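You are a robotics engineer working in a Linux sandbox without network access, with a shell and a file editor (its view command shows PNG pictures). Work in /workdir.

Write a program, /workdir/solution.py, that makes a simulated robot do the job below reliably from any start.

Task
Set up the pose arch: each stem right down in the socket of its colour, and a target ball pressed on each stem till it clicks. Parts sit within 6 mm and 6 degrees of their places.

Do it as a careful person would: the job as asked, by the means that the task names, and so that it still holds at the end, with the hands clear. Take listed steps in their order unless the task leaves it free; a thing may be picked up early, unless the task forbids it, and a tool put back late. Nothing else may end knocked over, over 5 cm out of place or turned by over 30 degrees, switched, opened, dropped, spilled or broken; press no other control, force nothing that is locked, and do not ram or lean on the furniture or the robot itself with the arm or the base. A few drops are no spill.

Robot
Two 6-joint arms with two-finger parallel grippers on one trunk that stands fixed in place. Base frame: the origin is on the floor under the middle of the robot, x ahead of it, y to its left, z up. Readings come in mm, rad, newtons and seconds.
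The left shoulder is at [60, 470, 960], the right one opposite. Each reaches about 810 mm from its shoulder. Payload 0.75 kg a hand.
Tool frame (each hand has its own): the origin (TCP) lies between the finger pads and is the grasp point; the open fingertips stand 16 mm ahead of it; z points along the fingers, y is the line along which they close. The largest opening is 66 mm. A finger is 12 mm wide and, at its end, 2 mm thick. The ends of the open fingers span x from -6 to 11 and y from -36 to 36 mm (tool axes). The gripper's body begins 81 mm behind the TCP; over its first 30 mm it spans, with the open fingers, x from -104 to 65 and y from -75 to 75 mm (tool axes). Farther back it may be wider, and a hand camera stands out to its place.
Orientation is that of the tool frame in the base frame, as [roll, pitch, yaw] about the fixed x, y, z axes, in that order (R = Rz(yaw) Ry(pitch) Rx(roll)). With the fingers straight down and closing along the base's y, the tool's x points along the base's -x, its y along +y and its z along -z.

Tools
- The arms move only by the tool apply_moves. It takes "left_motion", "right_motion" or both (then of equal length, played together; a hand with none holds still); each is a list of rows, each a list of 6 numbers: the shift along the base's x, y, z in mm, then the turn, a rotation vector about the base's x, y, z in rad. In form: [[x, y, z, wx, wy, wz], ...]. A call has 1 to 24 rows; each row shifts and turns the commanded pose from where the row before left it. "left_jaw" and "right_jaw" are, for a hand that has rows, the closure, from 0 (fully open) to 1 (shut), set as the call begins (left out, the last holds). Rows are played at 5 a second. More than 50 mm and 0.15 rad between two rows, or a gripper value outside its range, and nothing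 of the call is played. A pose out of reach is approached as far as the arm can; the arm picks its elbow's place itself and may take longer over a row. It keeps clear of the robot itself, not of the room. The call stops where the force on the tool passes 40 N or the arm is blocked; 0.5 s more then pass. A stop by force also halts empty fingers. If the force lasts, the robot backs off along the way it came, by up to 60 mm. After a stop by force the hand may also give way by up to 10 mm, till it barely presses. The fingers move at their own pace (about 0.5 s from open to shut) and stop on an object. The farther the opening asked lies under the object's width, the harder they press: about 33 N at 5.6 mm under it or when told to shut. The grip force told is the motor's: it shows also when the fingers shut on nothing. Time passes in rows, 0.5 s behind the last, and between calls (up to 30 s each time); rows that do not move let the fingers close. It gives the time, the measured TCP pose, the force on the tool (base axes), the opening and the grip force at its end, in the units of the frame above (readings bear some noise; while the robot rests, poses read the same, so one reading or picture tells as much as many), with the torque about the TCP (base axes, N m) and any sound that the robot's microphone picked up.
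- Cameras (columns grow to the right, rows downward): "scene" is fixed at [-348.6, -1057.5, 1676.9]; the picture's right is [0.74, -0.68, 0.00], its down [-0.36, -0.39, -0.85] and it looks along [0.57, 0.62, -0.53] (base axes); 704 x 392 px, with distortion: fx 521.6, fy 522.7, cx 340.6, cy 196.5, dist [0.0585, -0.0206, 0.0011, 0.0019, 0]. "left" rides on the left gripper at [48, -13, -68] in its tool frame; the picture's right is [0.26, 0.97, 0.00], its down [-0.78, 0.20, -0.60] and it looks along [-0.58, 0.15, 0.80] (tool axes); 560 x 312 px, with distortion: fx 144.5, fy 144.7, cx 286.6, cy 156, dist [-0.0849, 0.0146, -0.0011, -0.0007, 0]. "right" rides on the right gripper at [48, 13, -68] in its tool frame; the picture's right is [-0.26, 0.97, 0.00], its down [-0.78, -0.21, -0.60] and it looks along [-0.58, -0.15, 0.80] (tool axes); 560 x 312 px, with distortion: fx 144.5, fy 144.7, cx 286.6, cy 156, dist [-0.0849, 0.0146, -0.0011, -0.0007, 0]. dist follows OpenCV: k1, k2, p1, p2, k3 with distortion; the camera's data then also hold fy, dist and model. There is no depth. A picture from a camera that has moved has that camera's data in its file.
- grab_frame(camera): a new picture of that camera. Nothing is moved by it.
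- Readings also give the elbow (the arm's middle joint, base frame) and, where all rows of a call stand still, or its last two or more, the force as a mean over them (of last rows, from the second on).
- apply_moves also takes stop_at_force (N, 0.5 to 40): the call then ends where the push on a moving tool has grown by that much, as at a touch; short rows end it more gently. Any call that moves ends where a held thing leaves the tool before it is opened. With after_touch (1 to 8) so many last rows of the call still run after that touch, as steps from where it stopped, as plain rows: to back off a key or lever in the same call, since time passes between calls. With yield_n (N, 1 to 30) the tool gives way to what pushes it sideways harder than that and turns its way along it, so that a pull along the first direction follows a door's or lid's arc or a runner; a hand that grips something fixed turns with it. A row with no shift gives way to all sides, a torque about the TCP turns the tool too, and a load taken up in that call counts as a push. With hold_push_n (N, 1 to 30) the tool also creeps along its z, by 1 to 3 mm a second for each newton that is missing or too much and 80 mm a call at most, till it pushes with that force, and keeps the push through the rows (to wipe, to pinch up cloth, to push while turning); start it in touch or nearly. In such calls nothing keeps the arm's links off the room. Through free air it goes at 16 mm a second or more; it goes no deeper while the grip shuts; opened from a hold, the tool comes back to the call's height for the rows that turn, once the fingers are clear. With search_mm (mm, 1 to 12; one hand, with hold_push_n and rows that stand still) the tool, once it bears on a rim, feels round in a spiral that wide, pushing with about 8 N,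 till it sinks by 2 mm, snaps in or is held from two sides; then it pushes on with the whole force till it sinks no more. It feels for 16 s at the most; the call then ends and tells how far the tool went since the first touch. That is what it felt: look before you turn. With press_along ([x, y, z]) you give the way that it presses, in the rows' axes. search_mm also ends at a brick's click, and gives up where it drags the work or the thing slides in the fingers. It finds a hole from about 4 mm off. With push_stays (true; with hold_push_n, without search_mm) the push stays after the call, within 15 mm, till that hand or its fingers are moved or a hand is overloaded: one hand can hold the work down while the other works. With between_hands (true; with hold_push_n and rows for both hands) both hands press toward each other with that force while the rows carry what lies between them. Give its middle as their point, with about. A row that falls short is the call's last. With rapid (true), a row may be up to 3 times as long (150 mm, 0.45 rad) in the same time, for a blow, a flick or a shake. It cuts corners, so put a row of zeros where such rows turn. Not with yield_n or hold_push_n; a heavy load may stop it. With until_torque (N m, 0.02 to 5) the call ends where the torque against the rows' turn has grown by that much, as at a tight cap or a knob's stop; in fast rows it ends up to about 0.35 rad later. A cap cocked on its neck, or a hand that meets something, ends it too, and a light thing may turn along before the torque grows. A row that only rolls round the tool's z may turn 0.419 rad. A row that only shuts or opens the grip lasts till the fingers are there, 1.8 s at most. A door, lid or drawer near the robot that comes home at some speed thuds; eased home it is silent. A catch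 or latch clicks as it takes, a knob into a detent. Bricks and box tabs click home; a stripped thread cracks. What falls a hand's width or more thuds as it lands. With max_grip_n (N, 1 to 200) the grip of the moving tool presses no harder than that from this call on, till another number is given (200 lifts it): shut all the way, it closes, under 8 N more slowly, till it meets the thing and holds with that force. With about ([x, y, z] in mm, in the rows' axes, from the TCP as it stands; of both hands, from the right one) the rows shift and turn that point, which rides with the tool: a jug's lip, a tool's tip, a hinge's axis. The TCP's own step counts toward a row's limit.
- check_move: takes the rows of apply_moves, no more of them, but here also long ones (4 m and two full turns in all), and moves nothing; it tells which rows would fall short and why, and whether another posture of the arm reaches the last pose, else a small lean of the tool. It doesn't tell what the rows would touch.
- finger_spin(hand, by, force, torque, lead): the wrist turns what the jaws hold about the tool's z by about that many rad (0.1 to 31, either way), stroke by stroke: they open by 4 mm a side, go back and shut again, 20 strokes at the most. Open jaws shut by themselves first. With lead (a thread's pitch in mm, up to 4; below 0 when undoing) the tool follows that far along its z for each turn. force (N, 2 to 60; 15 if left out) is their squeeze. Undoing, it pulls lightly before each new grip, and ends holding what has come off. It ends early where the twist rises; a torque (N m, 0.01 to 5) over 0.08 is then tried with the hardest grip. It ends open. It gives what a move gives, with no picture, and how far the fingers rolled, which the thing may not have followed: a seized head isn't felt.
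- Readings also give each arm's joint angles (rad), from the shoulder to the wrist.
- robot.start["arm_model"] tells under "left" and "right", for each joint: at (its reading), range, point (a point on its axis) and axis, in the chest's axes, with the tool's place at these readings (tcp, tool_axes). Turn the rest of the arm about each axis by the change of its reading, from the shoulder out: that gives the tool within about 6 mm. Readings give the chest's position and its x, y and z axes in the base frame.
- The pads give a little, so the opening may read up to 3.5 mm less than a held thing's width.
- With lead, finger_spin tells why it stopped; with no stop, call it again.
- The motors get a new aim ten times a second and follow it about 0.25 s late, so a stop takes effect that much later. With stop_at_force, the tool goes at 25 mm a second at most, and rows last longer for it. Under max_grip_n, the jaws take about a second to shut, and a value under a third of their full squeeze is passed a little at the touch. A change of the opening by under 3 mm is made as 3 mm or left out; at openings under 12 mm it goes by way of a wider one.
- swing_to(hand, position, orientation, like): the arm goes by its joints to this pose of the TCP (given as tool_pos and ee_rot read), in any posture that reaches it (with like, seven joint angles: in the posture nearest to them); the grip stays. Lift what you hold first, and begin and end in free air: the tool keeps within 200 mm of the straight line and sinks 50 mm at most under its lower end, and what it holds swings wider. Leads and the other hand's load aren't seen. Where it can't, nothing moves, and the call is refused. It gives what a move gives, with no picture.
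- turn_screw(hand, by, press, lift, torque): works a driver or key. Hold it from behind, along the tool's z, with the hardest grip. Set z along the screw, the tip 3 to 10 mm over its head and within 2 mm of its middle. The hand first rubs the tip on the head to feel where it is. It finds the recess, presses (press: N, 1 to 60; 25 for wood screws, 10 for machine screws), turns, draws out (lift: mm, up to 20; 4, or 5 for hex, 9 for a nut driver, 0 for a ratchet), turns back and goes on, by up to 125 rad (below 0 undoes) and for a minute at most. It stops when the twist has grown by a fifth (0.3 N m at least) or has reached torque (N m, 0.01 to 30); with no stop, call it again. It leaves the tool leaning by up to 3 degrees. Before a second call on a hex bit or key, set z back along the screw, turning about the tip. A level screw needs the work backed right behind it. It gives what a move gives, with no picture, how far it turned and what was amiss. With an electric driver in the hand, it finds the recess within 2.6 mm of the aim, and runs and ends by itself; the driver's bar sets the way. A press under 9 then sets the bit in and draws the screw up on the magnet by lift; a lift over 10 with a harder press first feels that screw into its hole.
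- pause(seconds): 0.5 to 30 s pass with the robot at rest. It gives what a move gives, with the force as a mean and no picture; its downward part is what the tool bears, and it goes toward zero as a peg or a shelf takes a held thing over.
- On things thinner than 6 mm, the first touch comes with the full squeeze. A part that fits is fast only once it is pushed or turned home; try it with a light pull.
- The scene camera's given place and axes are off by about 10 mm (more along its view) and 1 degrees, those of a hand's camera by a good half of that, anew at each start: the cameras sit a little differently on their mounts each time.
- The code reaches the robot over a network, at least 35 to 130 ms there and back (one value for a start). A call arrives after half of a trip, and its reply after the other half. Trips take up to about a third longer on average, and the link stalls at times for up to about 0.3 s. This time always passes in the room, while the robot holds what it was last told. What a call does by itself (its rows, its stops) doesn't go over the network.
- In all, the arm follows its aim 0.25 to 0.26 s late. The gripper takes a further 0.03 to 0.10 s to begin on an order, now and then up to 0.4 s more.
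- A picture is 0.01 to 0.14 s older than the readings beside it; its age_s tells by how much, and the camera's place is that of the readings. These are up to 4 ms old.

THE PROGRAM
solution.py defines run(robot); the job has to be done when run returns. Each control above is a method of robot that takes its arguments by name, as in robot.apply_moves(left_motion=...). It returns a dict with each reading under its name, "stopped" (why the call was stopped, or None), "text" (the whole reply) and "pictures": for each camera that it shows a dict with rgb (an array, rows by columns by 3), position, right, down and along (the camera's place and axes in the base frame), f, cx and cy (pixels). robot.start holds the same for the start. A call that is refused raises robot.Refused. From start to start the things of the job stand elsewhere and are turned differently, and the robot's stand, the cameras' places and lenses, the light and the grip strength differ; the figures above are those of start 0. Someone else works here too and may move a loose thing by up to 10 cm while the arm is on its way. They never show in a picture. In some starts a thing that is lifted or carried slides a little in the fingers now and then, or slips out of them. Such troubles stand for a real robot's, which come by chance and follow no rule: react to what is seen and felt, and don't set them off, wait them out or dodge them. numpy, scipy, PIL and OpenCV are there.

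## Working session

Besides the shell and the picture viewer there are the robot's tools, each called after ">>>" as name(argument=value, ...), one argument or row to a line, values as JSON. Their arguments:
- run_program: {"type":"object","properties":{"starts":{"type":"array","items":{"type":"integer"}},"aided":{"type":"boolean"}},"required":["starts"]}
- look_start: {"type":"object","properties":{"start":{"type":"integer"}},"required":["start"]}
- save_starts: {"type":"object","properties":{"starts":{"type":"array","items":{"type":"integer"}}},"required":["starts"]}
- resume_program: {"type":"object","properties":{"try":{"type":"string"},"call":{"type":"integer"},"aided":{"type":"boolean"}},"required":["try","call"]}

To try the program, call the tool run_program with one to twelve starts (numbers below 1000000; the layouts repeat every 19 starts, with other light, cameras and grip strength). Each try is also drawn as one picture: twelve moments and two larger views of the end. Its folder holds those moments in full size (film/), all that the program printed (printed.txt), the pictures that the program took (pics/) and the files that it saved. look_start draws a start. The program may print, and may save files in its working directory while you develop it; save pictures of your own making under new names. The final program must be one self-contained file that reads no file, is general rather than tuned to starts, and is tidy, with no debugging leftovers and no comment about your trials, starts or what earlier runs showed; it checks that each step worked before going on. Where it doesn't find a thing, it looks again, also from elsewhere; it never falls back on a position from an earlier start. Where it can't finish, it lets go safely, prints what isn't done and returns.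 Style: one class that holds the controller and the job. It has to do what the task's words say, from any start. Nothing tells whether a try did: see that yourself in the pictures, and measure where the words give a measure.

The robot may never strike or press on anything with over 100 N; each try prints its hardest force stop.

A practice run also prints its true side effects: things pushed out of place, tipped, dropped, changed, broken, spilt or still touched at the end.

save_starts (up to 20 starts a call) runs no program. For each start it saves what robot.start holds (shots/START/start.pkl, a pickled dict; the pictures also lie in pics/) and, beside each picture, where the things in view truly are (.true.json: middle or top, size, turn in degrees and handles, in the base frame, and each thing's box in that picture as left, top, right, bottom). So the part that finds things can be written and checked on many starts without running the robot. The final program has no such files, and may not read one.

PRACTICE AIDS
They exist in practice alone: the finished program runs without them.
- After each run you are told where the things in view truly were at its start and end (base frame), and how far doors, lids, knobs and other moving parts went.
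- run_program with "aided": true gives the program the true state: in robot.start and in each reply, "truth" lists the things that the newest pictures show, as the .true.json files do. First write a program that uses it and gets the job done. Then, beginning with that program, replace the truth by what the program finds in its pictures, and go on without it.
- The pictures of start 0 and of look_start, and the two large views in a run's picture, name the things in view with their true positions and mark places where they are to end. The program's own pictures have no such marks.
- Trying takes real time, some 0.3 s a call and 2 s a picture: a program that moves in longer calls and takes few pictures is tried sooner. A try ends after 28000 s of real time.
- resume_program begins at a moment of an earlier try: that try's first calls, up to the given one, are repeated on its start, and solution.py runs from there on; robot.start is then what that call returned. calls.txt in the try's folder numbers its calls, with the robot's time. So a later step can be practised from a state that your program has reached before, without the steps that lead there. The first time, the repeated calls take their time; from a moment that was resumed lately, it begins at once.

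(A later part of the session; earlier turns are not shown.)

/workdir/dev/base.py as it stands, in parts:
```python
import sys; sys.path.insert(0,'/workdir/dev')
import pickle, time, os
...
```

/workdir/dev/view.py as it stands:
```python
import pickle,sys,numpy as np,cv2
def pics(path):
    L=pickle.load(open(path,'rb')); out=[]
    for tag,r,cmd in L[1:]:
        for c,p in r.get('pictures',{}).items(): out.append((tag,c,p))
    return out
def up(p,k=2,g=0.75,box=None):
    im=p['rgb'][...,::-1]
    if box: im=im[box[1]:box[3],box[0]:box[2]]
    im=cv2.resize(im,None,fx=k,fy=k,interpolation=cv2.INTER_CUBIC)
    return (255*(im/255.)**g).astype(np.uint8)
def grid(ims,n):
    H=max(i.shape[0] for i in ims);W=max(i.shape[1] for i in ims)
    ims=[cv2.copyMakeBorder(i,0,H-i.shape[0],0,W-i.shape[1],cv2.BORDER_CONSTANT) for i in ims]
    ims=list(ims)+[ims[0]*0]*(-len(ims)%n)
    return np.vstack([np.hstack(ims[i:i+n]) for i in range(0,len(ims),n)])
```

>>> run_program(
  starts=[6,2,13],
  aided=true,
)

```text
start 6: the program ran to its end; ended at 165 s after 112 calls; force stops 0; side effects: none; picture: runs/005_start6/film.png
truly, at the start (base frame, mm): red stem middle [320.0, 225.0, 788.0], turned -90.0 degrees; yellow stem middle [320.0, 360.0, 798.0], turned -90.0 degrees; green stem middle [320.0, 180.0, 808.0], turned -90.0 degrees; blue stem middle [320.0, 270.0, 798.0], turned -90.0 degrees; purple stem middle [320.0, 315.0, 788.0], turned -90.0 degrees; target ball middle [269.0, -113.0, 753.0], turned -95.0 degrees; target ball middle [439.0, -255.0, 753.0], turned -30.0 degrees; target ball middle [475.0, -312.0, 753.0], turned 66.0 degrees; target ball middle [406.0, -391.0, 753.0], turned 154.0 degrees; target ball middle [275.0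, -423.0, 753.0], turned 86.0 degrees
truly, at the end (base frame, mm): red stem middle [320.0, 225.0, 788.0], turned -90.0 degrees; yellow stem middle [320.0, 360.0, 798.0], turned -90.0 degrees; green stem middle [320.0, 180.0, 808.0], turned -90.0 degrees; blue stem middle [320.0, 270.0, 798.0], turned -90.0 degrees; purple stem middle [320.0, 315.0, 788.0], turned -90.0 degrees; target ball middle [269.0, -113.0, 753.0], turned -95.0 degrees; target ball middle [439.0, -255.0, 753.0], turned -30.0 degrees; target ball middle [475.0, -312.0, 753.0], turned 66.0 degrees; target ball middle [406.0, -391.0, 753.0], turned 154.0 degrees; target ball middle [275.0, -423.0, 753.0], turned 86.0 degrees
home left t 2.2 err [ 1.  -1.4  5.7] [-0.49  0.29  0.21] F [5.9, -1.5, 2.2] w 66.0 None 
home right t 4.1 err [1.  1.1 4.4] [0.49 0.63 0.02] F [5.3, 1.7, 2.2] w 66.0 None 
 left t 72.8 err [ 0.64  0.59 -7.2 ] [ 1.32  0.09 -1.24] F [3.3, -9.0, -2.1] w 11.8 None 
 left t 76.0 err [ 1.3 -0.5  4.3] [-0.61 -0.06  0.49] F [5.6, -2.0, 2.0] w 65.6 None 
 right t 161.0 err [ 5.9  -1.28 -8.75] [-0.81  2.38  0.36] F [6.8, 7.2, 0.5] w 12.0 None 
 right t 164.6 err [3.6 2.7 3.1] [0.89 0.01 0.89] F [6.4, 1.1, 2.1] w 66.0 None

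start 2: the program ran to its end; ended at 167 s after 112 calls; force stops 0; side effects: none; picture: runs/005_start2/film.png
truly, at the start (base frame, mm): red stem middle [370.0, 225.0, 788.0], turned -90.0 degrees; yellow stem middle [370.0, 360.0, 798.0], turned -90.0 degrees; green stem middle [370.0, 180.0, 808.0], turned -90.0 degrees; blue stem middle [370.0, 270.0, 798.0], turned -90.0 degrees; purple stem middle [370.0, 315.0, 788.0], turned -90.0 degrees; target ball middle [335.0, -82.0, 753.0], turned 10.0 degrees; target ball middle [461.0, -233.0, 753.0], turned 73.0 degrees; target ball middle [302.0, -233.0, 753.0], turned -93.0 degrees; target ball middle [553.0, -303.0, 753.0], turned 116.0 degrees; target ball middle [278.0, -406.0, 753.0], turned 114.0 degrees
truly, at the end (base frame, mm): red stem middle [370.0, 225.0, 788.0], turned -90.0 degrees; green stem middle [370.0, 180.0, 808.0], turned -90.0 degrees; blue stem middle [370.0, 270.0, 798.0], turned -90.0 degrees; target ball middle [335.0, -82.0, 753.0], turned 10.0 degrees; target ball middle [461.0, -233.0, 753.0], turned 73.0 degrees; target ball middle [302.0, -233.0, 753.0], turned -93.0 degrees; target ball middle [553.0, -303.0, 753.0], turned 116.0 degrees; target ball middle [278.0, -406.0, 753.0], turned 114.0 degrees
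home left t 1.6 err [ 0.9 -2.9  4.8] [-0.44  0.4   0.09] F [4.7, -2.9, 2.1] w 65.9 None 
home right t 3.8 err [1.2 0.1 4.8] [ 0.61  0.29 -0.26] F [6.2, 3.1, 2.5] w 65.9 None 
 left t 88.5 err [  0.64  -4.37 -10.75] [ 0.4   2.32 -0.71] F [9.4, -6.2, -1.0] w 12.2 None 
 left t 91.6 err [-0.7 -3.3  3.2] [-0.61  0.06 -0.78] F [6.5, -2.6, 1.1] w 65.9 None 
 right t 163.0 err [-0.51  1.52 -4.06] [-0.35  0.86  0.93] F [4.8, 6.0, -1.9] w 12.2 None 
 right t 166.6 err [-2.1 -0.5 -0.8] [0.61 0.52 0.03] F [-0.2, 1.2, -3.3] w 65.9 None

start 13: the program ran to its end; ended at 144 s after 110 calls; force stops 0; side effects: none; picture: runs/005_start13/film.png
truly, at the start (base frame, mm): red stem middle [420.0, 275.0, 788.0], turned -90.0 degrees; yellow stem middle [420.0, 410.0, 798.0], turned -90.0 degrees; green stem middle [420.0, 230.0, 808.0], turned -90.0 degrees; blue stem middle [420.0, 320.0, 798.0], turned -90.0 degrees; purple stem middle [420.0, 365.0, 788.0], turned -90.0 degrees; target ball middle [472.0, -63.0, 753.0], turned -104.0 degrees; target ball middle [335.0, -58.0, 753.0], turned -52.0 degrees; target ball middle [338.0, -247.0, 753.0], turned -142.0 degrees; target ball middle [435.0, -312.0, 759.0], turned 85.0 degrees; target ball middle [613.0, -298.0, 753.0], turned -67.0 degrees
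truly, at the end (base frame, mm): red stem middle [420.0, 275.0, 788.0], turned -90.0 degrees; yellow stem middle [420.0, 410.0, 798.0], turned -90.0 degrees; green stem middle [420.0, 230.0, 808.0], turned -90.0 degrees; blue stem middle [420.0, 320.0, 798.0], turned -90.0 degrees; purple stem middle [420.0, 365.0, 788.0], turned -90.0 degrees; target ball middle [472.0, -63.0, 753.0], turned -104.0 degrees; target ball middle [335.0, -58.0, 753.0], turned -52.0 degrees; target ball middle [338.0, -247.0, 753.0], turned -142.0 degrees; target ball middle [435.0, -312.0, 759.0], turned 85.0 degrees; target ball middle [613.0, -298.0, 753.0], turned -67.0 degrees
home left t 2.0 err [-0.3 -1.5  1.3] [-0.61  0.4   0.09] F [5.4, -1.5, 2.5] w 66.0 None 
home right t 4.5 err [-1.   0.6  6.2] [ 0.78  0.34 -0.09] F [5.1, 2.1, 2.8] w 66.0 None 
 left t 74.5 err [  1.64   1.3  -13.5 ] [ 1.39  0.27 -0.26] F [7.1, -7.5, -1.2] w 11.4 None 
 left t 77.0 err [ 1.  -2.2  3. ] [-0.61 -0.17  0.2 ] F [5.2, -1.5, 2.4] w 65.7 None 
 right t 140.2 err [ 0.27 -1.85 -4.44] [-0.4  -0.12  0.8 ] F [3.5, 5.6, -3.8] w 11.7 None 
 right t 143.9 err [-2.6 -0.3  1.4] [ 0.32  0.8  -0.09] F [-0.7, 0.9, -4.0] w 66.0 None
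```

```bash
cd /workdir; cat > dev/vis.py <<'E'
import numpy as np, cv2
from scipy.spatial import ConvexHull
from scipy.spatial.transform import Rotation as Ro
from scipy.ndimage import map_coordinates
def rv(v): return Ro.from_rotvec(v).as_matrix()
def vr(R): return Ro.from_matrix(R).as_rotvec()
def rx(a): return rv([np.radians(a),0,0])
def ry(a): return rv([0,np.radians(a),0])
def rz(a): return rv([0,0,np.radians(a)])
HUES={'red':0,'yellow':47,'green':137,'blue':216,'purple':280}
class Pic:
    def __init__(s,p):
        s.rgb=p['rgb']; s.f=np.array([p['f'],p['fy']]); s.c=np.array([p['cx'],p['cy']]); s.k=np.array(p['dist'])
        U,_,V=np.linalg.svd(np.array([p['right'],p['down'],p['along']]).T); s.R=U@V; s.t=np.array(p['position'],float)
        s.R0,s.t0=s.R.copy(),s.t.copy()
        im=s.rgb.astype(np.float32); sm=cv2.GaussianBlur(im,(0,0),1.0)
        v=sm.mean(2); m=(v>np.percentile(v,50))&(v<245)
        g=np.median(sm[m]/v[m,None],axis=0); s.im=im/g
        hsv=cv2.cvtColor(cv2.GaussianBlur(s.im,(0,0),0.7)/255,cv2.COLOR_RGB2HSV)
        s.hue=hsv[...,0]; s.chroma=hsv[...,1]*hsv[...,2]*255; s.sat=s.chroma/(hsv[...,2]*255+12)
        s.H,s.W=v.shape
    def cls(s,c):
        d=np.abs((s.hue-HUES[c]+180)%360-180)
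        return np.clip((s.sat-0.17)/0.15,0,1)*np.clip((30-d)/10,0,1)
    def pc(s,C):
        z=np.maximum(C[...,2],1e-3); x=C[...,0]/z; y=C[...,1]/z; r=x*x+y*y; k=s.k
        g=1+r*(k[0]+r*k[1])
        return np.stack([x*g+2*k[2]*x*y+k[3]*(r+2*x*x),y*g+k[2]*(r+2*y*y)+2*k[3]*x*y],-1)*s.f+s.c
    def proj(s,P): return s.pc((P-s.t)@s.R)
    def inside(s,uv,m=0): return (uv[...,0]>m)&(uv[...,0]<s.W-1-m)&(uv[...,1]>m)&(uv[...,1]<s.H-1-m)
    def rays(s,uv):
        K=np.array([[s.f[0],0,s.c[0]],[0,s.f[1],s.c[1]],[0,0,1]])
        n=cv2.undistortPointsIter(np.asarray(uv,float).reshape(-1,1,2),K,s.k,None,None,(3,50,1e-6))[:,0]
        d=np.c_[n,np.ones(len(n))]; return d/np.linalg.norm(d,axis=1,keepdims=True)
def samp(im,uv):
    sh=uv.shape[:-1]; u=uv.reshape(sh[0],-1,2).astype(np.float32)
    o=cv2.remap(im.astype(np.float32,copy=False),u,None,cv2.INTER_CUBIC,borderMode=cv2.BORDER_REPLICATE)
    return o.reshape(sh+im.shape[2:])
CUBE=np.array([[x,y,z] for x in(-1,1) for y in(-1,1) for z in(-1,1)],float)
def box(c,size,R=np.eye(3)): return np.array(c,float)+(CUBE*np.array(size)/2)@R.T
def hull(V):
    h=ConvexHull(V); eq=h.equations; E=[]
    for i,(sx,nb) in enumerate(zip(h.simplices,h.neighbors)):
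        for k in range(3):
            j=nb[k]
            if j>i and eq[i,:3]@eq[j,:3]<0.99999:
                a,b=[v for m,v in enumerate(sx) if m!=k]; E.append((a,b,eq[i,:3],eq[j,:3]))
    return np.unique(eq.round(5),axis=0),E
def hidden(P,o,planes,eps=0.3):
    d=o-P; out=np.zeros(len(P),bool)
    for eq in planes:
        a=P@eq[:,:3].T+eq[:,3]+eps; b=d@eq[:,:3].T
        with np.errstate(divide='ignore',invalid='ignore'): t=-a/b
        lo=np.where(b<0,t,-np.inf).max(1); hi=np.where(b>0,t,np.inf).min(1)
        out|=np.maximum(lo,0)<np.minimum(hi,1)
    return out
E
cat > dev/cal1.py <<'E'
import sys; sys.path.insert(0,'/workdir/dev')
import pickle
from vis import *
from view import grid
from kin import *
np.set_printoptions(precision=2, suppress=True, linewidth=200)
G0=dict(ax=140,zc=575,Rm=250,so=24,sl=30,lean=20,xl=-10,Rl=250,aw=50,Ra=224,za=575,px=120,py=360,pz=8,rkx=48,rky=240,rkz=6,cup=22,cupz=18,st=12,pin=8,pxo=0,axo=0)
SOCK=['red','yellow','green','blue','purple']; STEM={'green':(180,124),'red':(225,84),'blue':(270,104),'purple':(315,84),'yellow':(360,104)}
def sockets(g):
    out={}
    for c,a in zip(SOCK,(-36,-18,0,18,36)):
        lean=abs(a)==18
        R=rx(a)@ry(-g['lean']*lean); m=np.array([g['ax']+g['xl']*lean,0,g['zc']])+rx(a)[:,2]*(g['Rl'] if lean else g['Rm'])
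        out[c]=(m,R)
    return out
def solids(g):
    S=[]
    for c,(m,R) in sockets(g).items(): S.append((c,box(m-R[:,2]*g['sl']/2,[g['so'],g['so'],g['sl']],R)))
    S.append(('plate',box([g['ax']+g['pxo'],0,740+g['pz']/2],[g['px'],g['py'],g['pz']])))
    a=np.arccos((740+g['pz']-g['za'])/g['Ra']); th=np.linspace(-a,a,41)
    S.append(('arch',np.array([[g['ax']+g['axo']+s*g['aw']/2,g['Ra']*np.sin(t),g['za']+g['Ra']*np.cos(t)] for s in(-1,1) for t in th])))
    S.append(('rack',box([0,270,740+g['rkz']/2],[g['rkx'],g['rky'],g['rkz']])))
    for c,(y,L) in STEM.items():
        S.append(('cup',box([0,y,746+g['cupz']/2],[g['cup'],g['cup'],g['cupz']])))
        S.append((c,box([0,y,746+(L-g['pin'])/2],[g['st'],g['st'],L-g['pin']])))
    return S
def load(run):
    L=pickle.load(open(f'/workdir/runs/{run}/log.pkl','rb'))
    for t in L[0][1]['truth']:
        if t['name']=='green stem': O=np.array([t['centre'][0],t['centre'][1]-180,0])
    out=[]
    for tag,r,cmd in L[1:]:
        for h,p in r.get('pictures',{}).items():
            P=Pic(p); P.t=P.t-O; P.t0=P.t.copy(); P.O=O; P.h=h; P.r=r; P.cmd=cmd; P.run=run; P.tag=tag; out.append(P)
    return out
def edges(S):
    V=np.vstack([v for _,v in S]); o=0; E=[]; planes=[]
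    for k,(n,v) in enumerate(S):
        eq,e=hull(v); planes.append(eq)
        E+=[(a+o,b+o,n1,n2,k) for a,b,n1,n2 in e]; o+=len(v)
    return V,E,planes
def samples(P,S,VEP,step=3):
    V,E,planes=VEP; A=[];B=[];F=[];K=[];SI=[];N=[]
    for a,b,n1,n2,k in E:
        m=(V[a]+V[b])/2; d=P.t-m; f1,f2=n1@d>0,n2@d>0
        if not(f1 or f2) or (f1 and f2 and n1@n2>0.9): continue
        L=np.linalg.norm(V[a]-V[b]); n=max(1,int(min(L/np.linalg.norm(d)*145*1.3,200)/step))
        f=(np.arange(n)+.5)/n
        A+=[a]*n;B+=[b]*n;F+=list(f);K+=[k]*n;SI+=[f1!=f2]*n;N+=[n1+n2]*n
    A,B,F,K,SI,N=map(np.array,(A,B,F,K,SI,N))
    X=V[A]+(V[B]-V[A])*F[:,None]
    uv=P.proj(X); C=(X-P.t)@P.R
    ok=P.inside(uv,3)&(C[:,2]>10)
    ok[ok]=~hidden(X[ok],P.t,planes)
    A,B,F,K,SI,N,X,uv=[a[ok] for a in (A,B,F,K,SI,N,X,uv)]
    T=V[B]-V[A]; T/=np.linalg.norm(T,axis=1,keepdims=True)
    t=P.proj(X+0.1*T)-uv; t/=np.linalg.norm(t,axis=1,keepdims=True)+1e-12; n=np.c_[t[:,1],-t[:,0]]
    n*=np.sign(((P.proj(X+0.1*N)-uv)*n).sum(1)+1e-12)[:,None]
    return dict(A=A,B=B,F=F,K=K,sil=SI,X=X,uv=uv,n=n,t=t)
def draw(P,s,k=2,box=None):
    im=cv2.resize(P.rgb[...,::-1],None,fx=k,fy=k,interpolation=cv2.INTER_CUBIC); im=(255*(im/255.)**0.75).astype(np.uint8)
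    for i,u in enumerate(s['uv']):
        c=(0,0,255) if 'w' in s and s['w'][i]<0.3 else (255,255,0)
        cv2.circle(im,tuple(((u+0.5)*k-0.5).round().astype(int)),1 if k>2 else 0,c,-1)
    if box: im=im[box[1]*k:box[3]*k,box[0]*k:box[2]*k]
    return im
def coarse(P,S,VEP):
    # colour silhouettes, rotation search
    s=samples(P,S,VEP); names=np.array([S[k][0] for k in s['K']])
    pts=[];maps={}
    for c in SOCK:
        m=(names==c)&s['sil']
        if m.sum(): pts.append((c,s['X'][m],s['n'][m])); maps[c]=cv2.GaussianBlur(P.cls(c),(0,0),1.5)
    best=None; R0=P.R.copy(); t0=P.t.copy()
    rng=np.random.default_rng(0); mu=np.zeros(6); sd=np.array([.05,.05,.05,6,6,10.]); sd0=sd.copy()
    for it in range(9):
        Z=mu+sd*rng.normal(size=(300,6)); Rs=R0@rv(Z[:,:3]); ts=t0+Z[:,3:]@R0.T; sc=-((Z/sd0)**2).sum(1)*1.0
        for c,X,n in pts:
            uv=P.pc(np.einsum('knj,kji->kni',X[None]-ts[:,None],Rs))
            w=3 if it<4 else 2
            sc+=(samp(maps[c],uv-w*n)-samp(maps[c],uv+w*n)).sum(1)
        e=Z[np.argsort(-sc)[:20]]; mu=e[:10].mean(0); sd=0.5*sd+0.5*e.std(0)
    P.R=R0@rv(mu[:3]); P.t=t0+R0@mu[3:]
if __name__=='__main__':
    S=solids(G0); VEP=edges(S)
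    Ps=load('005_start6'); ims=[]
    for P in Ps[0:52:9]:
        coarse(P,S,VEP); print(P.h,P.t-P.t0,np.degrees(vr(P.R@P.R0.T)))
        ims.append(draw(P,samples(P,S,VEP,2),2,(90,0,470,220)))
    cv2.imwrite('v/a.png',grid(ims,2))
E
time python3 dev/cal1.py
```

```text
left [-1.4  13.97 -0.34] [-2.3   2.11  6.42]
left [-4.02 -3.53  5.36] [-2.63  1.54  6.64]
left [ 4.53 -0.54  0.58] [-2.33  1.74  6.79]
right [-0.22  1.14 -1.21] [0.8  0.71 1.77]
right [-0.32 12.08 -8.01] [-0.93 -0.37  0.17]
right [-6.92  9.31  2.82] [1.91 2.29 2.33]
real	0m1.852s
user	0m1.605s
sys	0m0.391s
```

View /workdir/v/a.png

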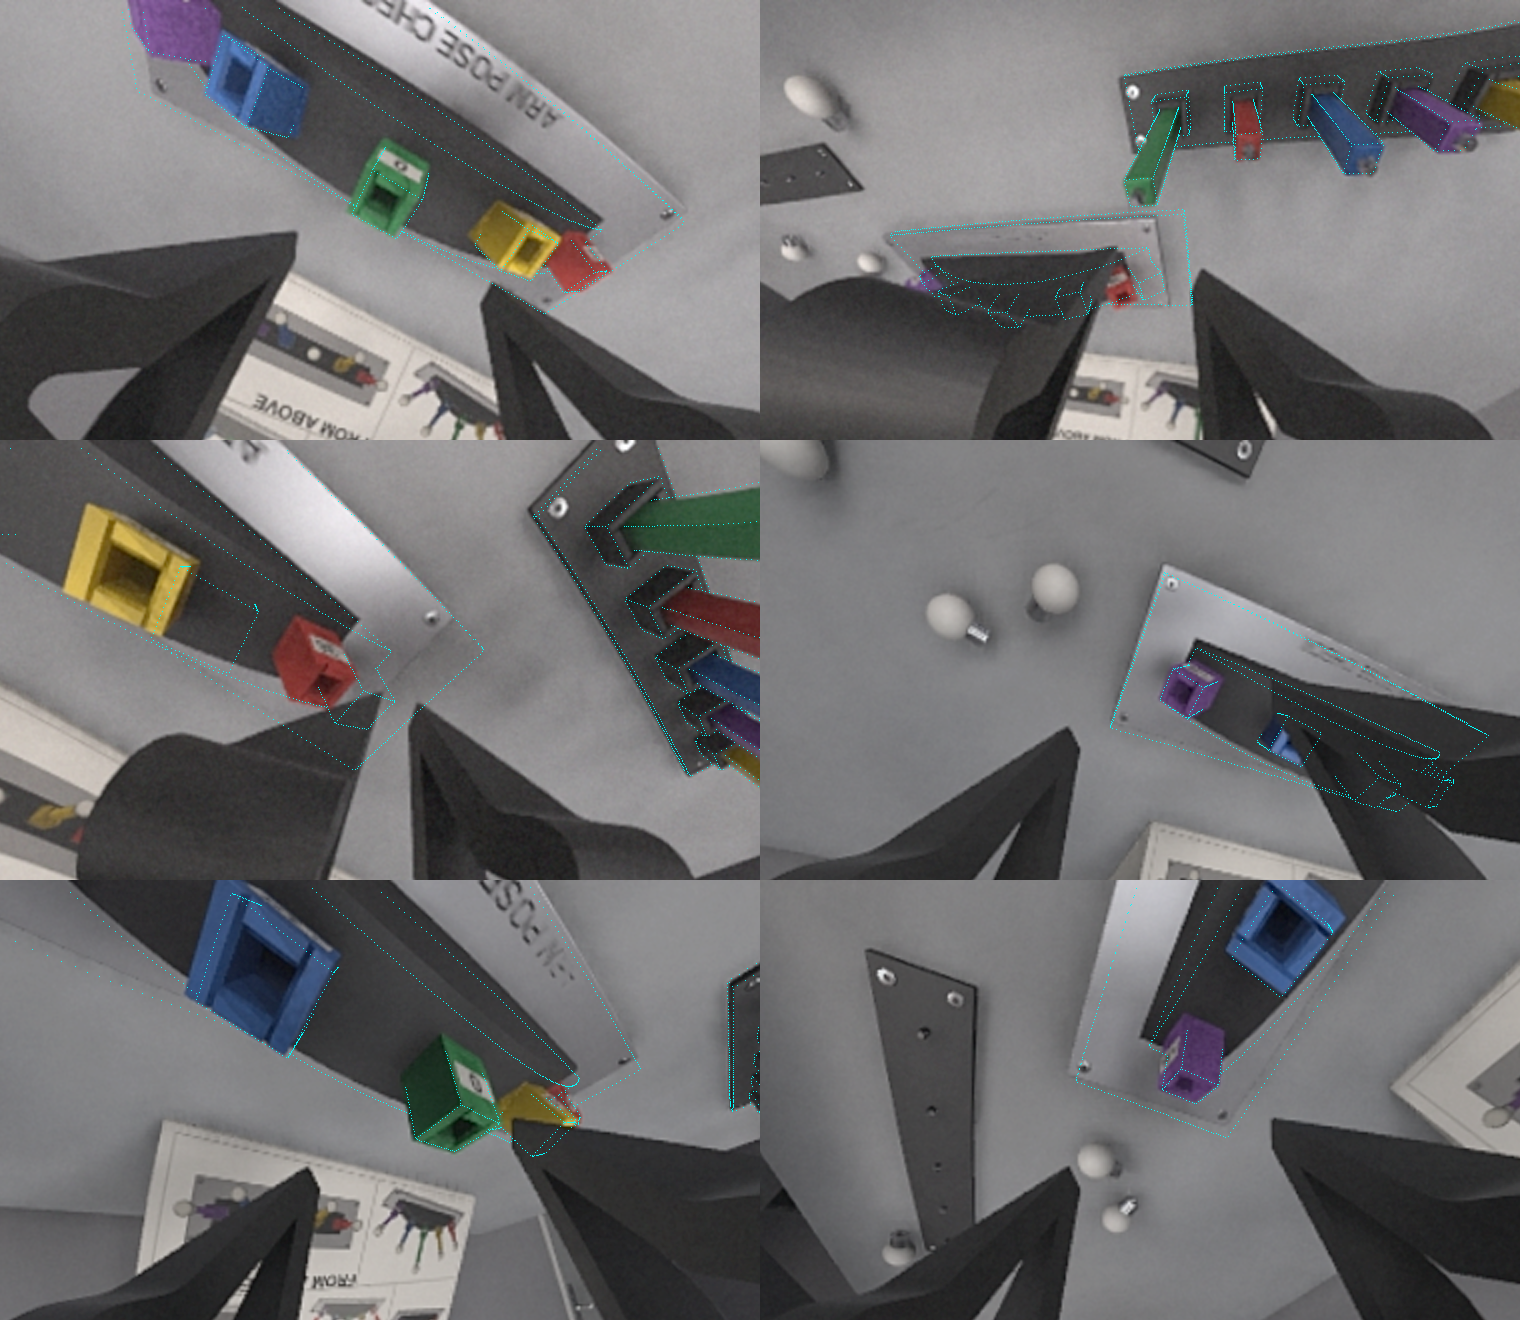

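```bash
cd /workdir; cat > dev/cal2.py <<'E'
from cal1 import *
from scipy.ndimage import gaussian_filter1d
def measure(P,s,S,R,sig):
    ts=np.arange(-R-2.5,R+2.6,0.5); uv=s['uv'][:,None]+ts[None,:,None]*s['n'][:,None]
    pr=sum(samp(P.im,uv+k*s['t'][:,None]) for k in(-1,0,1))/3
    g=gaussian_filter1d(pr,1.2,axis=1,order=1)*2; mag=np.sqrt((g**2).sum(2))
    pk=np.zeros_like(mag,bool); pk[:,5:-5]=((mag[:,1:-1]>=mag[:,:-2])&(mag[:,1:-1]>mag[:,2:]))[:,4:-4]
    sc=np.minimum(mag,25)**0.7*pk*(mag>3)*np.exp(-0.5*(ts/sig)**2)
    names=np.array([S[k][0] for k in s['K']])
    for c in SOCK:
        m=names==c
        if m.sum():
            cl=samp(P.maps[c],uv[m]); i=np.roll(cl,4,1); o=np.roll(cl,-5,1)
            sc[m]*=np.where(s['sil'][m][:,None],(i>0.5)*(o<0.5),(i>0.5)*(o>0.5))
    j=sc.argmax(1); I=np.arange(len(j)); ok=sc[I,j]>0; j=np.clip(j,1,len(ts)-2)
    a,b,c=mag[I,j-1],mag[I,j],mag[I,j+1]; off=ts[j]+0.25*(a-c)/np.minimum(a-2*b+c,-1e-6)
    w=ok*np.minimum(b/12,1)*(samp(P.fm,s['uv'][:,None])[:,0]<0.1)
    s['m']=s['uv']+np.clip(off,-R-1,R+1)[:,None]*s['n']; s['w0']=w
def fingermask(Ps):
    for h in('left','right'):
        for P in Ps:
            if P.h!=h: continue
            same=[Q for Q in Ps if Q.h==h and abs(Q.r[h+'_width']-P.r[h+'_width'])<3]
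            v=np.array([cv2.GaussianBlur(Q.im.mean(2),(0,0),1)/np.percentile(Q.im,80) for Q in same])
            m=(v.max(0)<0.62).astype(np.uint8); m[:85]=0
            P.fm=cv2.dilate(cv2.morphologyEx(m,cv2.MORPH_OPEN,np.ones((3,3))),np.ones((7,7))).astype(np.float32)
            P.maps={c:P.cls(c) for c in SOCK}
def place(S,a):
    o=np.array([140,0,0]); R=rz(a[2])
    return [(n,(v-o)@R.T+o+[a[0],a[1],0]) if i<7 else (n,v) for i,(n,v) in enumerate(S)]
def res(P,s,V,d=None):
    X=V[s['A']]+(V[s['B']]-V[s['A']])*s['F'][:,None]
    R,t=(P.R,P.t) if d is None else (P.R@rv(d[:3]),P.t+d[3:])
    return ((P.pc((X-t)@R)-s['m'])*s['n']).sum(1)
EPS=np.array([1e-4]*3+[1e-2]*3)
def camjac(P,s,V,r): return np.stack([(res(P,s,V,np.eye(6)[i]*EPS[i])-r)/EPS[i] for i in range(6)],1)
def refine(P,S,VEP,sched=((5,3,2),(4,2,1.5),(3,1.5,1),(2,1,0.6))):
    for R,sig,c in sched:
        s=samples(P,S,VEP); measure(P,s,S,R,sig)
        for it in range(3):
            r=res(P,s,VEP[0]); J=camjac(P,s,VEP[0],r); w=s['w0']/(1+(r/c)**2)**2
            d=-np.linalg.solve(J.T@(J*w[:,None])+np.diag([1e3]*3+[0.02]*3),J.T@(w*r))
            P.R=P.R@rv(d[:3]); P.t=P.t+d[3:]
    s['w']=w; P.s=s; return w.sum()
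RUNS=['005_start6','005_start2','005_start13']
if __name__=='__main__':
    D={r:load(r) for r in RUNS}
    g=dict(G0); S0=solids(g); A={}
    for run,Ps in D.items():
        fingermask(Ps); out=[]
        for P in Ps:
            o=[]
            for S in (S0[:7],S0[6:][1:]):
                VEP=edges(S); P.R,P.t=P.R0.copy(),P.t0.copy()
                try: coarse(P,S,VEP); n=refine(P,S,VEP)
                except Exception as e: n=0
                o.append((n,P.R.copy(),P.t.copy()))
            P.o=o
            if min(o[0][0],o[1][0])>60:
                dR=o[1][1]@o[0][1].T; c=dR@([140,0,780]-o[0][2])+o[1][2]-[140,0,780]; out.append(np.r_[c,np.degrees(vr(dR))])
        print(run,len(out),np.median(out,0),np.std(out,0)); A[run]=np.median(out,0)[[0,1,5]]
    pickle.dump({r:(A[r],[P.o for P in D[r]]) for r in RUNS},open('/tmp/init.pkl','wb'))
E
time python3 dev/cal2.py
```

```text
005_start6 14 [ -0.61 -16.98   3.75  -1.25   1.53  -0.39] [ 4.38  5.28 14.4   3.47  1.62  1.24]
005_start2 15 [  0.31 -14.33   6.76  -0.66  -0.42   0.46] [ 6.85 10.48 11.01  1.7   1.87  1.27]
005_start13 20 [ -0.09 -17.1    5.6   -1.91   0.36  -0.46] [ 4.51 12.28 11.2   1.87  2.15  0.91]
real	0m32.702s
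user	0m31.261s
sys	0m1.660s
```

```bash
cd /workdir; cat > dev/cal3.py <<'E'
from cal2 import *
D={r:load(r) for r in RUNS}; I=pickle.load(open('/tmp/init.pkl','rb'))
g=dict(G0,dy=-17,yaw=0.); 
def SS(g): return place(solids(g),[0,g['dy'],g['yaw']])
Ps=[]
for run in RUNS:
    fingermask(D[run])
    for P,o in zip(D[run],I[run][1]):
        if o[0][0]>o[1][0]: P.R,P.t=o[0][1],o[0][2]+[0,-17,0]
        else: P.R,P.t=o[1][1],o[1][2]
        if max(o[0][0],o[1][0])>60: Ps.append(P)
keys=[k for k in g]
def VV(g): return np.vstack([v for _,v in SS(g)])
for it,(R,sig,c) in enumerate([(6,4,3)]*4+[(4,3,2)]*3+[(3,2,1)]*3+[(2,1.2,.6)]*4):
    S=SS(g); VEP=edges(S); V=VEP[0]
    dV=[VV({**g,k:g[k]+0.01}) for k in keys]
    H=np.eye(len(keys))*0.02; b=np.zeros(len(keys)); keep=[]; tot=0; rr=[]
    for P in Ps:
        if it in(4,7): 
            P.R,P.t=P.R0@np.median([Q.R0.T@Q.R for Q in Ps if Q.h==P.h and Q.run==P.run],0),P.t
            U,_,W=np.linalg.svd(P.R); P.R=U@W
            coarse(P,S,VEP)
        refine(P,S,VEP,[(R,sig,c)]*(3 if it in(4,7) else 1)); s=P.s; w=s['w']
        r=res(P,s,V); J=camjac(P,s,V,r); Jg=np.stack([(res(P,s,v)-r)/0.01 for v in dV],1)
        Hc=np.linalg.inv(J.T@(J*w[:,None])+np.diag([1e2]*3+[0.002]*3)); B=Jg.T@(J*w[:,None])
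        H+=Jg.T@(Jg*w[:,None])-B@Hc@B.T; b+=Jg.T@(w*r)-B@Hc@(J.T@(w*r)); keep.append((P,Hc,B,J.T@(w*r))); tot+=w.sum(); rr+=list(r[s['w0']>0.5])
    d=-np.linalg.solve(H,b)
    for k,x in zip(keys,d): g[k]+=x
    for P,Hc,B,bc in keep:
        e=-Hc@(bc+B.T@d); P.R=P.R@rv(e[:3]); P.t=P.t+e[3:]
    print(it,int(tot),np.median(np.abs(rr)).round(3))
print({k:round(float(v),2) for k,v in g.items()})
pickle.dump((g,[(P.run,P.h,P.R,P.t,P.R0,P.t0,P.O,P.s['w'].sum(),{k:v for k,v in P.r.items() if k!='pictures'},P.cmd) for P in Ps]),open('/tmp/ba.pkl','wb'))
cv2.imwrite('v/a.png',grid([draw(P,P.s,3,(150,0,430,200)) for P in Ps[3::26]],2))
E
time python3 dev/cal3.py
```

```text
0 53053 0.786
1 59057 0.572
2 63295 0.457
3 67307 0.352
4 66230 0.271
5 66614 0.253
6 66725 0.248
7 58354 0.224
8 58835 0.218
9 58919 0.216
10 50207 0.201
11 50337 0.199
12 50392 0.198
13 50431 0.197
{'ax': 141.32, 'zc': 580.72, 'Rm': 245.23, 'so': 24.82, 'sl': 36.08, 'lean': 17.63, 'xl': -9.81, 'Rl': 243.73, 'aw': 52.31, 'Ra': 213.05, 'za': 580.48, 'px': 119.97, 'py': 353.17, 'pz': 1.09, 'rkx': 51.0, 'rky': 251.5, 'rkz': -0.55, 'cup': 21.65, 'cupz': 15.07, 'st': 11.47, 'pin': 13.78, 'pxo': -0.76, 'axo': -0.18, 'dy': -21.86, 'yaw': -0.01}
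real	1m16.956s
user	1m15.544s
sys	0m1.628s
```

View /workdir/v/a.png

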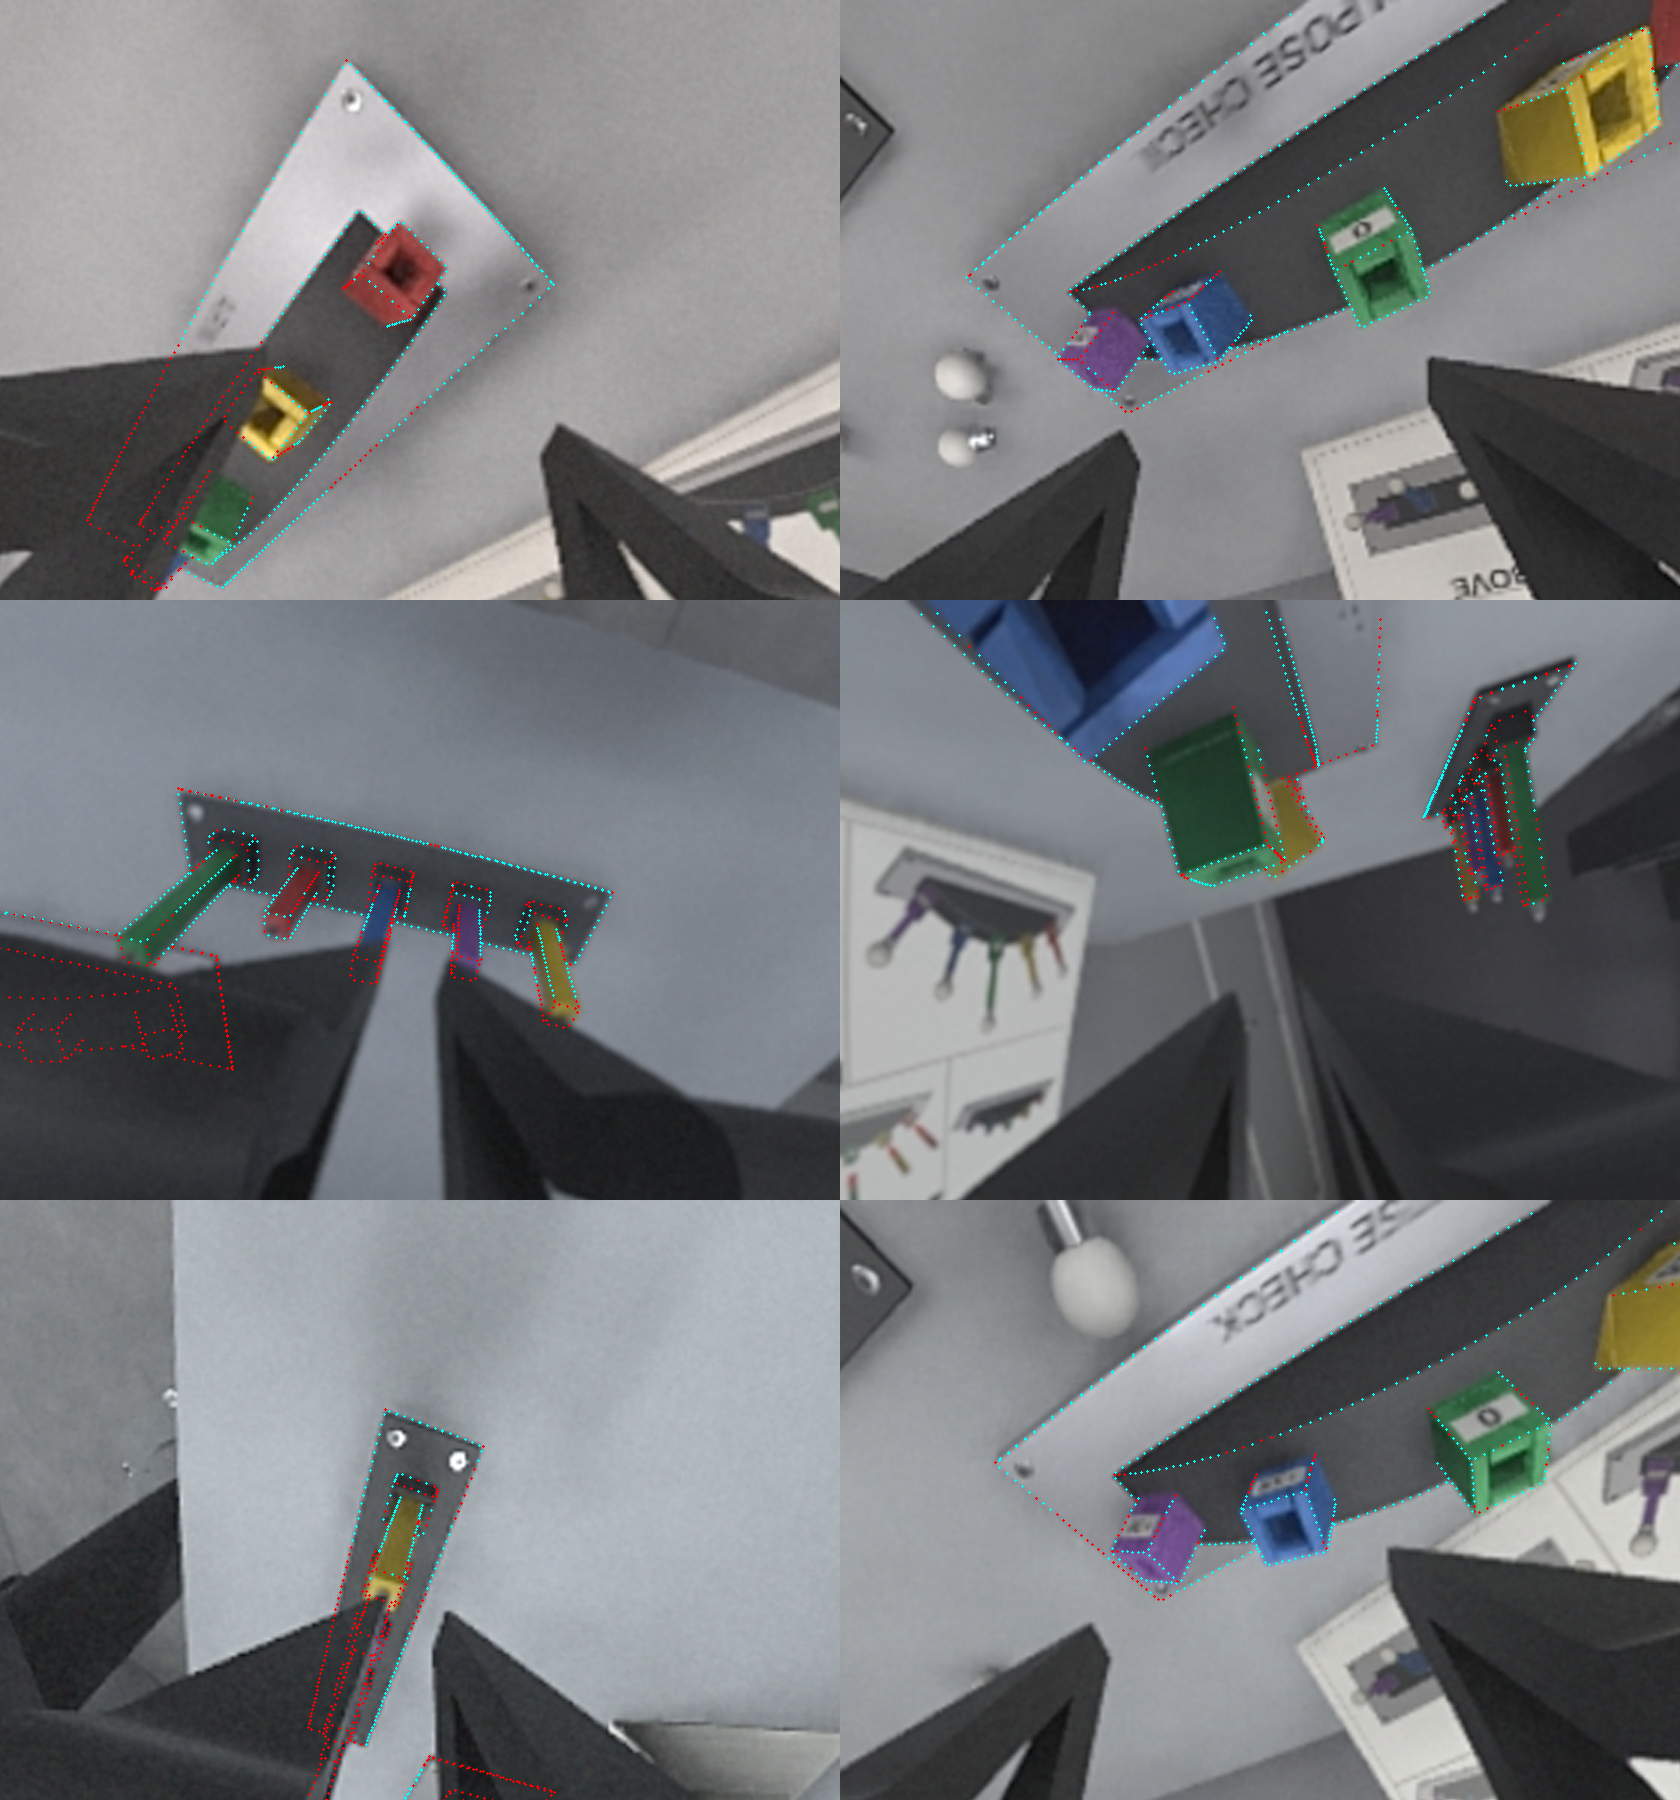

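```bash
cd /workdir; python3 - <<'E'
import re
s=open('dev/cal1.py').read()
s=s.replace("    return dict(A=A,B=B,F=F,K=K,sil=SI,X=X,uv=uv,n=n,t=t)","""    from scipy.spatial import cKDTree
    pr=cKDTree(uv).query_pairs(3.5,output_type='ndarray'); i,j=pr.T; d=uv[i]-uv[j]
    bad=((A[i]!=A[j])|(B[i]!=B[j]))&(np.abs((n[i]*n[j]).sum(1))>0.9)&(np.abs((d*n[i]).sum(1))>0.3)&(np.abs((d*n[i]).sum(1))<2.7)
    ok=np.ones(len(uv),bool); ok[i[bad]]=False; ok[j[bad]]=False
    if 'ALL' in globals(): ok[:]=True
    return {k:v[ok] for k,v in dict(A=A,B=B,F=F,K=K,sil=SI,X=X,uv=uv,n=n,t=t).items()}""")
open('dev/cal1.py','w').write(s)
s=open('dev/cal3.py').read()
s=s.replace("g=dict(G0,dy=-17,yaw=0.); ","g={'ax': 140, 'zc': 586, 'Rm': 241, 'so': 24.5, 'sl': 36, 'lean': 18, 'xl': -9.8, 'Rl': 239.5, 'aw': 52, 'Ra': 210, 'za': 586, 'px': 118, 'py': 348, 'pz': 8, 'rkx': 50.0, 'rky': 246, 'rkz': 6, 'cup': 21.65, 'cupz': 18, 'st': 12, 'pin': 9, 'pxo': 0, 'axo': 0, 'dy': -20, 'yaw': 0.}")
s=s.replace("keys=[k for k in g]","keys=[k for k in g if k not in('rkz',)]").replace("[0,-17,0]","[0,-20,0]")
s=s.replace("[(6,4,3)]*4+[(4,3,2)]*3+[(3,2,1)]*3+[(2,1.2,.6)]*4","[(5,3,2)]*4+[(4,3,2)]*1+[(3,2,1)]*4+[(2,1.2,.6)]*8")
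s=s.replace("    for k,x in zip(keys,d): g[k]+=x","    if it<2: continue\n    for k,x in zip(keys,d): g[k]+=x")
open('dev/cal3.py','w').write(s)
E
time python3 dev/cal3.py | tail -3
```

```text
15 39695 0.164
16 39697 0.164
{'ax': 139.9, 'zc': 591.21, 'Rm': 241.52, 'so': 24.47, 'sl': 45.54, 'lean': 17.7, 'xl': -9.75, 'Rl': 240.02, 'aw': 51.63, 'Ra': 210.44, 'za': 590.17, 'px': 118.42, 'py': 347.82, 'pz': 9.12, 'rkx': 49.15, 'rky': 249.07, 'rkz': 6.0, 'cup': 21.32, 'cupz': 19.55, 'st': 11.46, 'pin': 9.44, 'pxo': -0.61, 'axo': -0.08, 'dy': -19.95, 'yaw': -0.03}
real	1m14.790s
user	1m13.457s
sys	0m1.547s
```

```bash
cd /workdir; python3 - <<'E'
s=open('dev/cal1.py').read()
s=s.replace("R=rx(a)@ry(-g['lean']*lean); m=np.array([g['ax']+g['xl']*lean,0,g['zc']])+rx(a)[:,2]","R=rx(a+np.sign(a)*g.get('d1' if lean else 'd2',0))@ry(-g['lean']*lean)@rz(np.sign(a)*lean*g.get('tw',0)); m=np.array([g['ax']+g['xl']*lean,0,g['zc']])+rx(a+np.sign(a)*lean*g.get('a1',0))[:,2]")
open('dev/cal1.py','w').write(s)
s=open('dev/cal2.py').read()
s=s.replace("    j=sc.argmax(1); I=np.arange(len(j)); ok=sc[I,j]>0; j=np.clip(j,1,len(ts)-2)","""    j=sc.argmax(1); I=np.arange(len(j)); ok=sc[I,j]>0; j=np.clip(j,2,len(ts)-3); b0=mag[I,j]
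    gl=gaussian_filter1d(np.maximum(pr,0)**GAM,1.2,axis=1,order=1); mag=np.sqrt((gl**2).sum(2))
    j=j+np.stack([mag[I,j-1],mag[I,j],mag[I,j+1]]).argmax(0)-1""").replace("np.minimum(b/12,1)","np.minimum(b0/12,1)").replace("def measure","import os\nGAM=float(os.environ.get('GAM',1))\ndef measure")
open('dev/cal2.py','w').write(s)
s=open('dev/cal3.py').read()
s=s.replace("'zc': 586, 'Rm': 241,","'d1':0,'d2':0,'tw':0,'a1':0,'zc': 590, 'Rm': 242,").replace("'za': 586","'za': 590").replace("'Rl': 239.5","'Rl': 240.4").replace("'pz': 8","'pz': 10").replace("'sl': 36","'sl': 44").replace("('rkz',)","('rkz','sl')").replace("/tmp/ba.pkl'","/tmp/ba%s.pkl'%GAM")
s=s.replace("[(5,3,2)]*4+[(4,3,2)]*1+[(3,2,1)]*4+[(2,1.2,.6)]*8","[(5,3,2)]*4+[(4,3,2)]*1+[(3,2,1)]*3+[(2,1.2,.6)]*5")
open('dev/cal3.py','w').write(s)
E
export OMP_NUM_THREADS=1 OPENBLAS_NUM_THREADS=1; (GAM=1.6 python3 dev/cal3.py | tail -2) & (GAM=2.2 python3 dev/cal3.py | tail -2); wait
```

```text
12 40671 0.15
{'ax': 139.77, 'd1': -0.32, 'd2': -0.6, 'tw': -0.02, 'a1': -0.03, 'zc': 592.04, 'Rm': 241.5, 'so': 24.39, 'sl': 44.0, 'lean': 17.94, 'xl': -9.81, 'Rl': 239.89, 'aw': 52.05, 'Ra': 209.75, 'za': 591.74, 'px': 118.47, 'py': 347.73, 'pz': 9.55, 'rkx': 49.68, 'rky': 249.54, 'rkz': 6.0, 'cup': 21.57, 'cupz': 20.02, 'st': 11.63, 'pin': 9.25, 'pxo': -0.34, 'axo': -0.02, 'dy': -19.79, 'yaw': -0.04}
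12 41382 0.143
{'ax': 139.83, 'd1': -0.23, 'd2': -0.44, 'tw': -0.04, 'a1': -0.02, 'zc': 591.8, 'Rm': 241.41, 'so': 24.43, 'sl': 44.0, 'lean': 17.83, 'xl': -9.8, 'Rl': 239.88, 'aw': 51.83, 'Ra': 209.86, 'za': 591.28, 'px': 118.46, 'py': 347.8, 'pz': 9.37, 'rkx': 49.43, 'rky': 249.35, 'rkz': 6.0, 'cup': 21.47, 'cupz': 19.83, 'st': 11.56, 'pin': 9.34, 'pxo': -0.45, 'axo': -0.06, 'dy': -19.85, 'yaw': -0.04}
```

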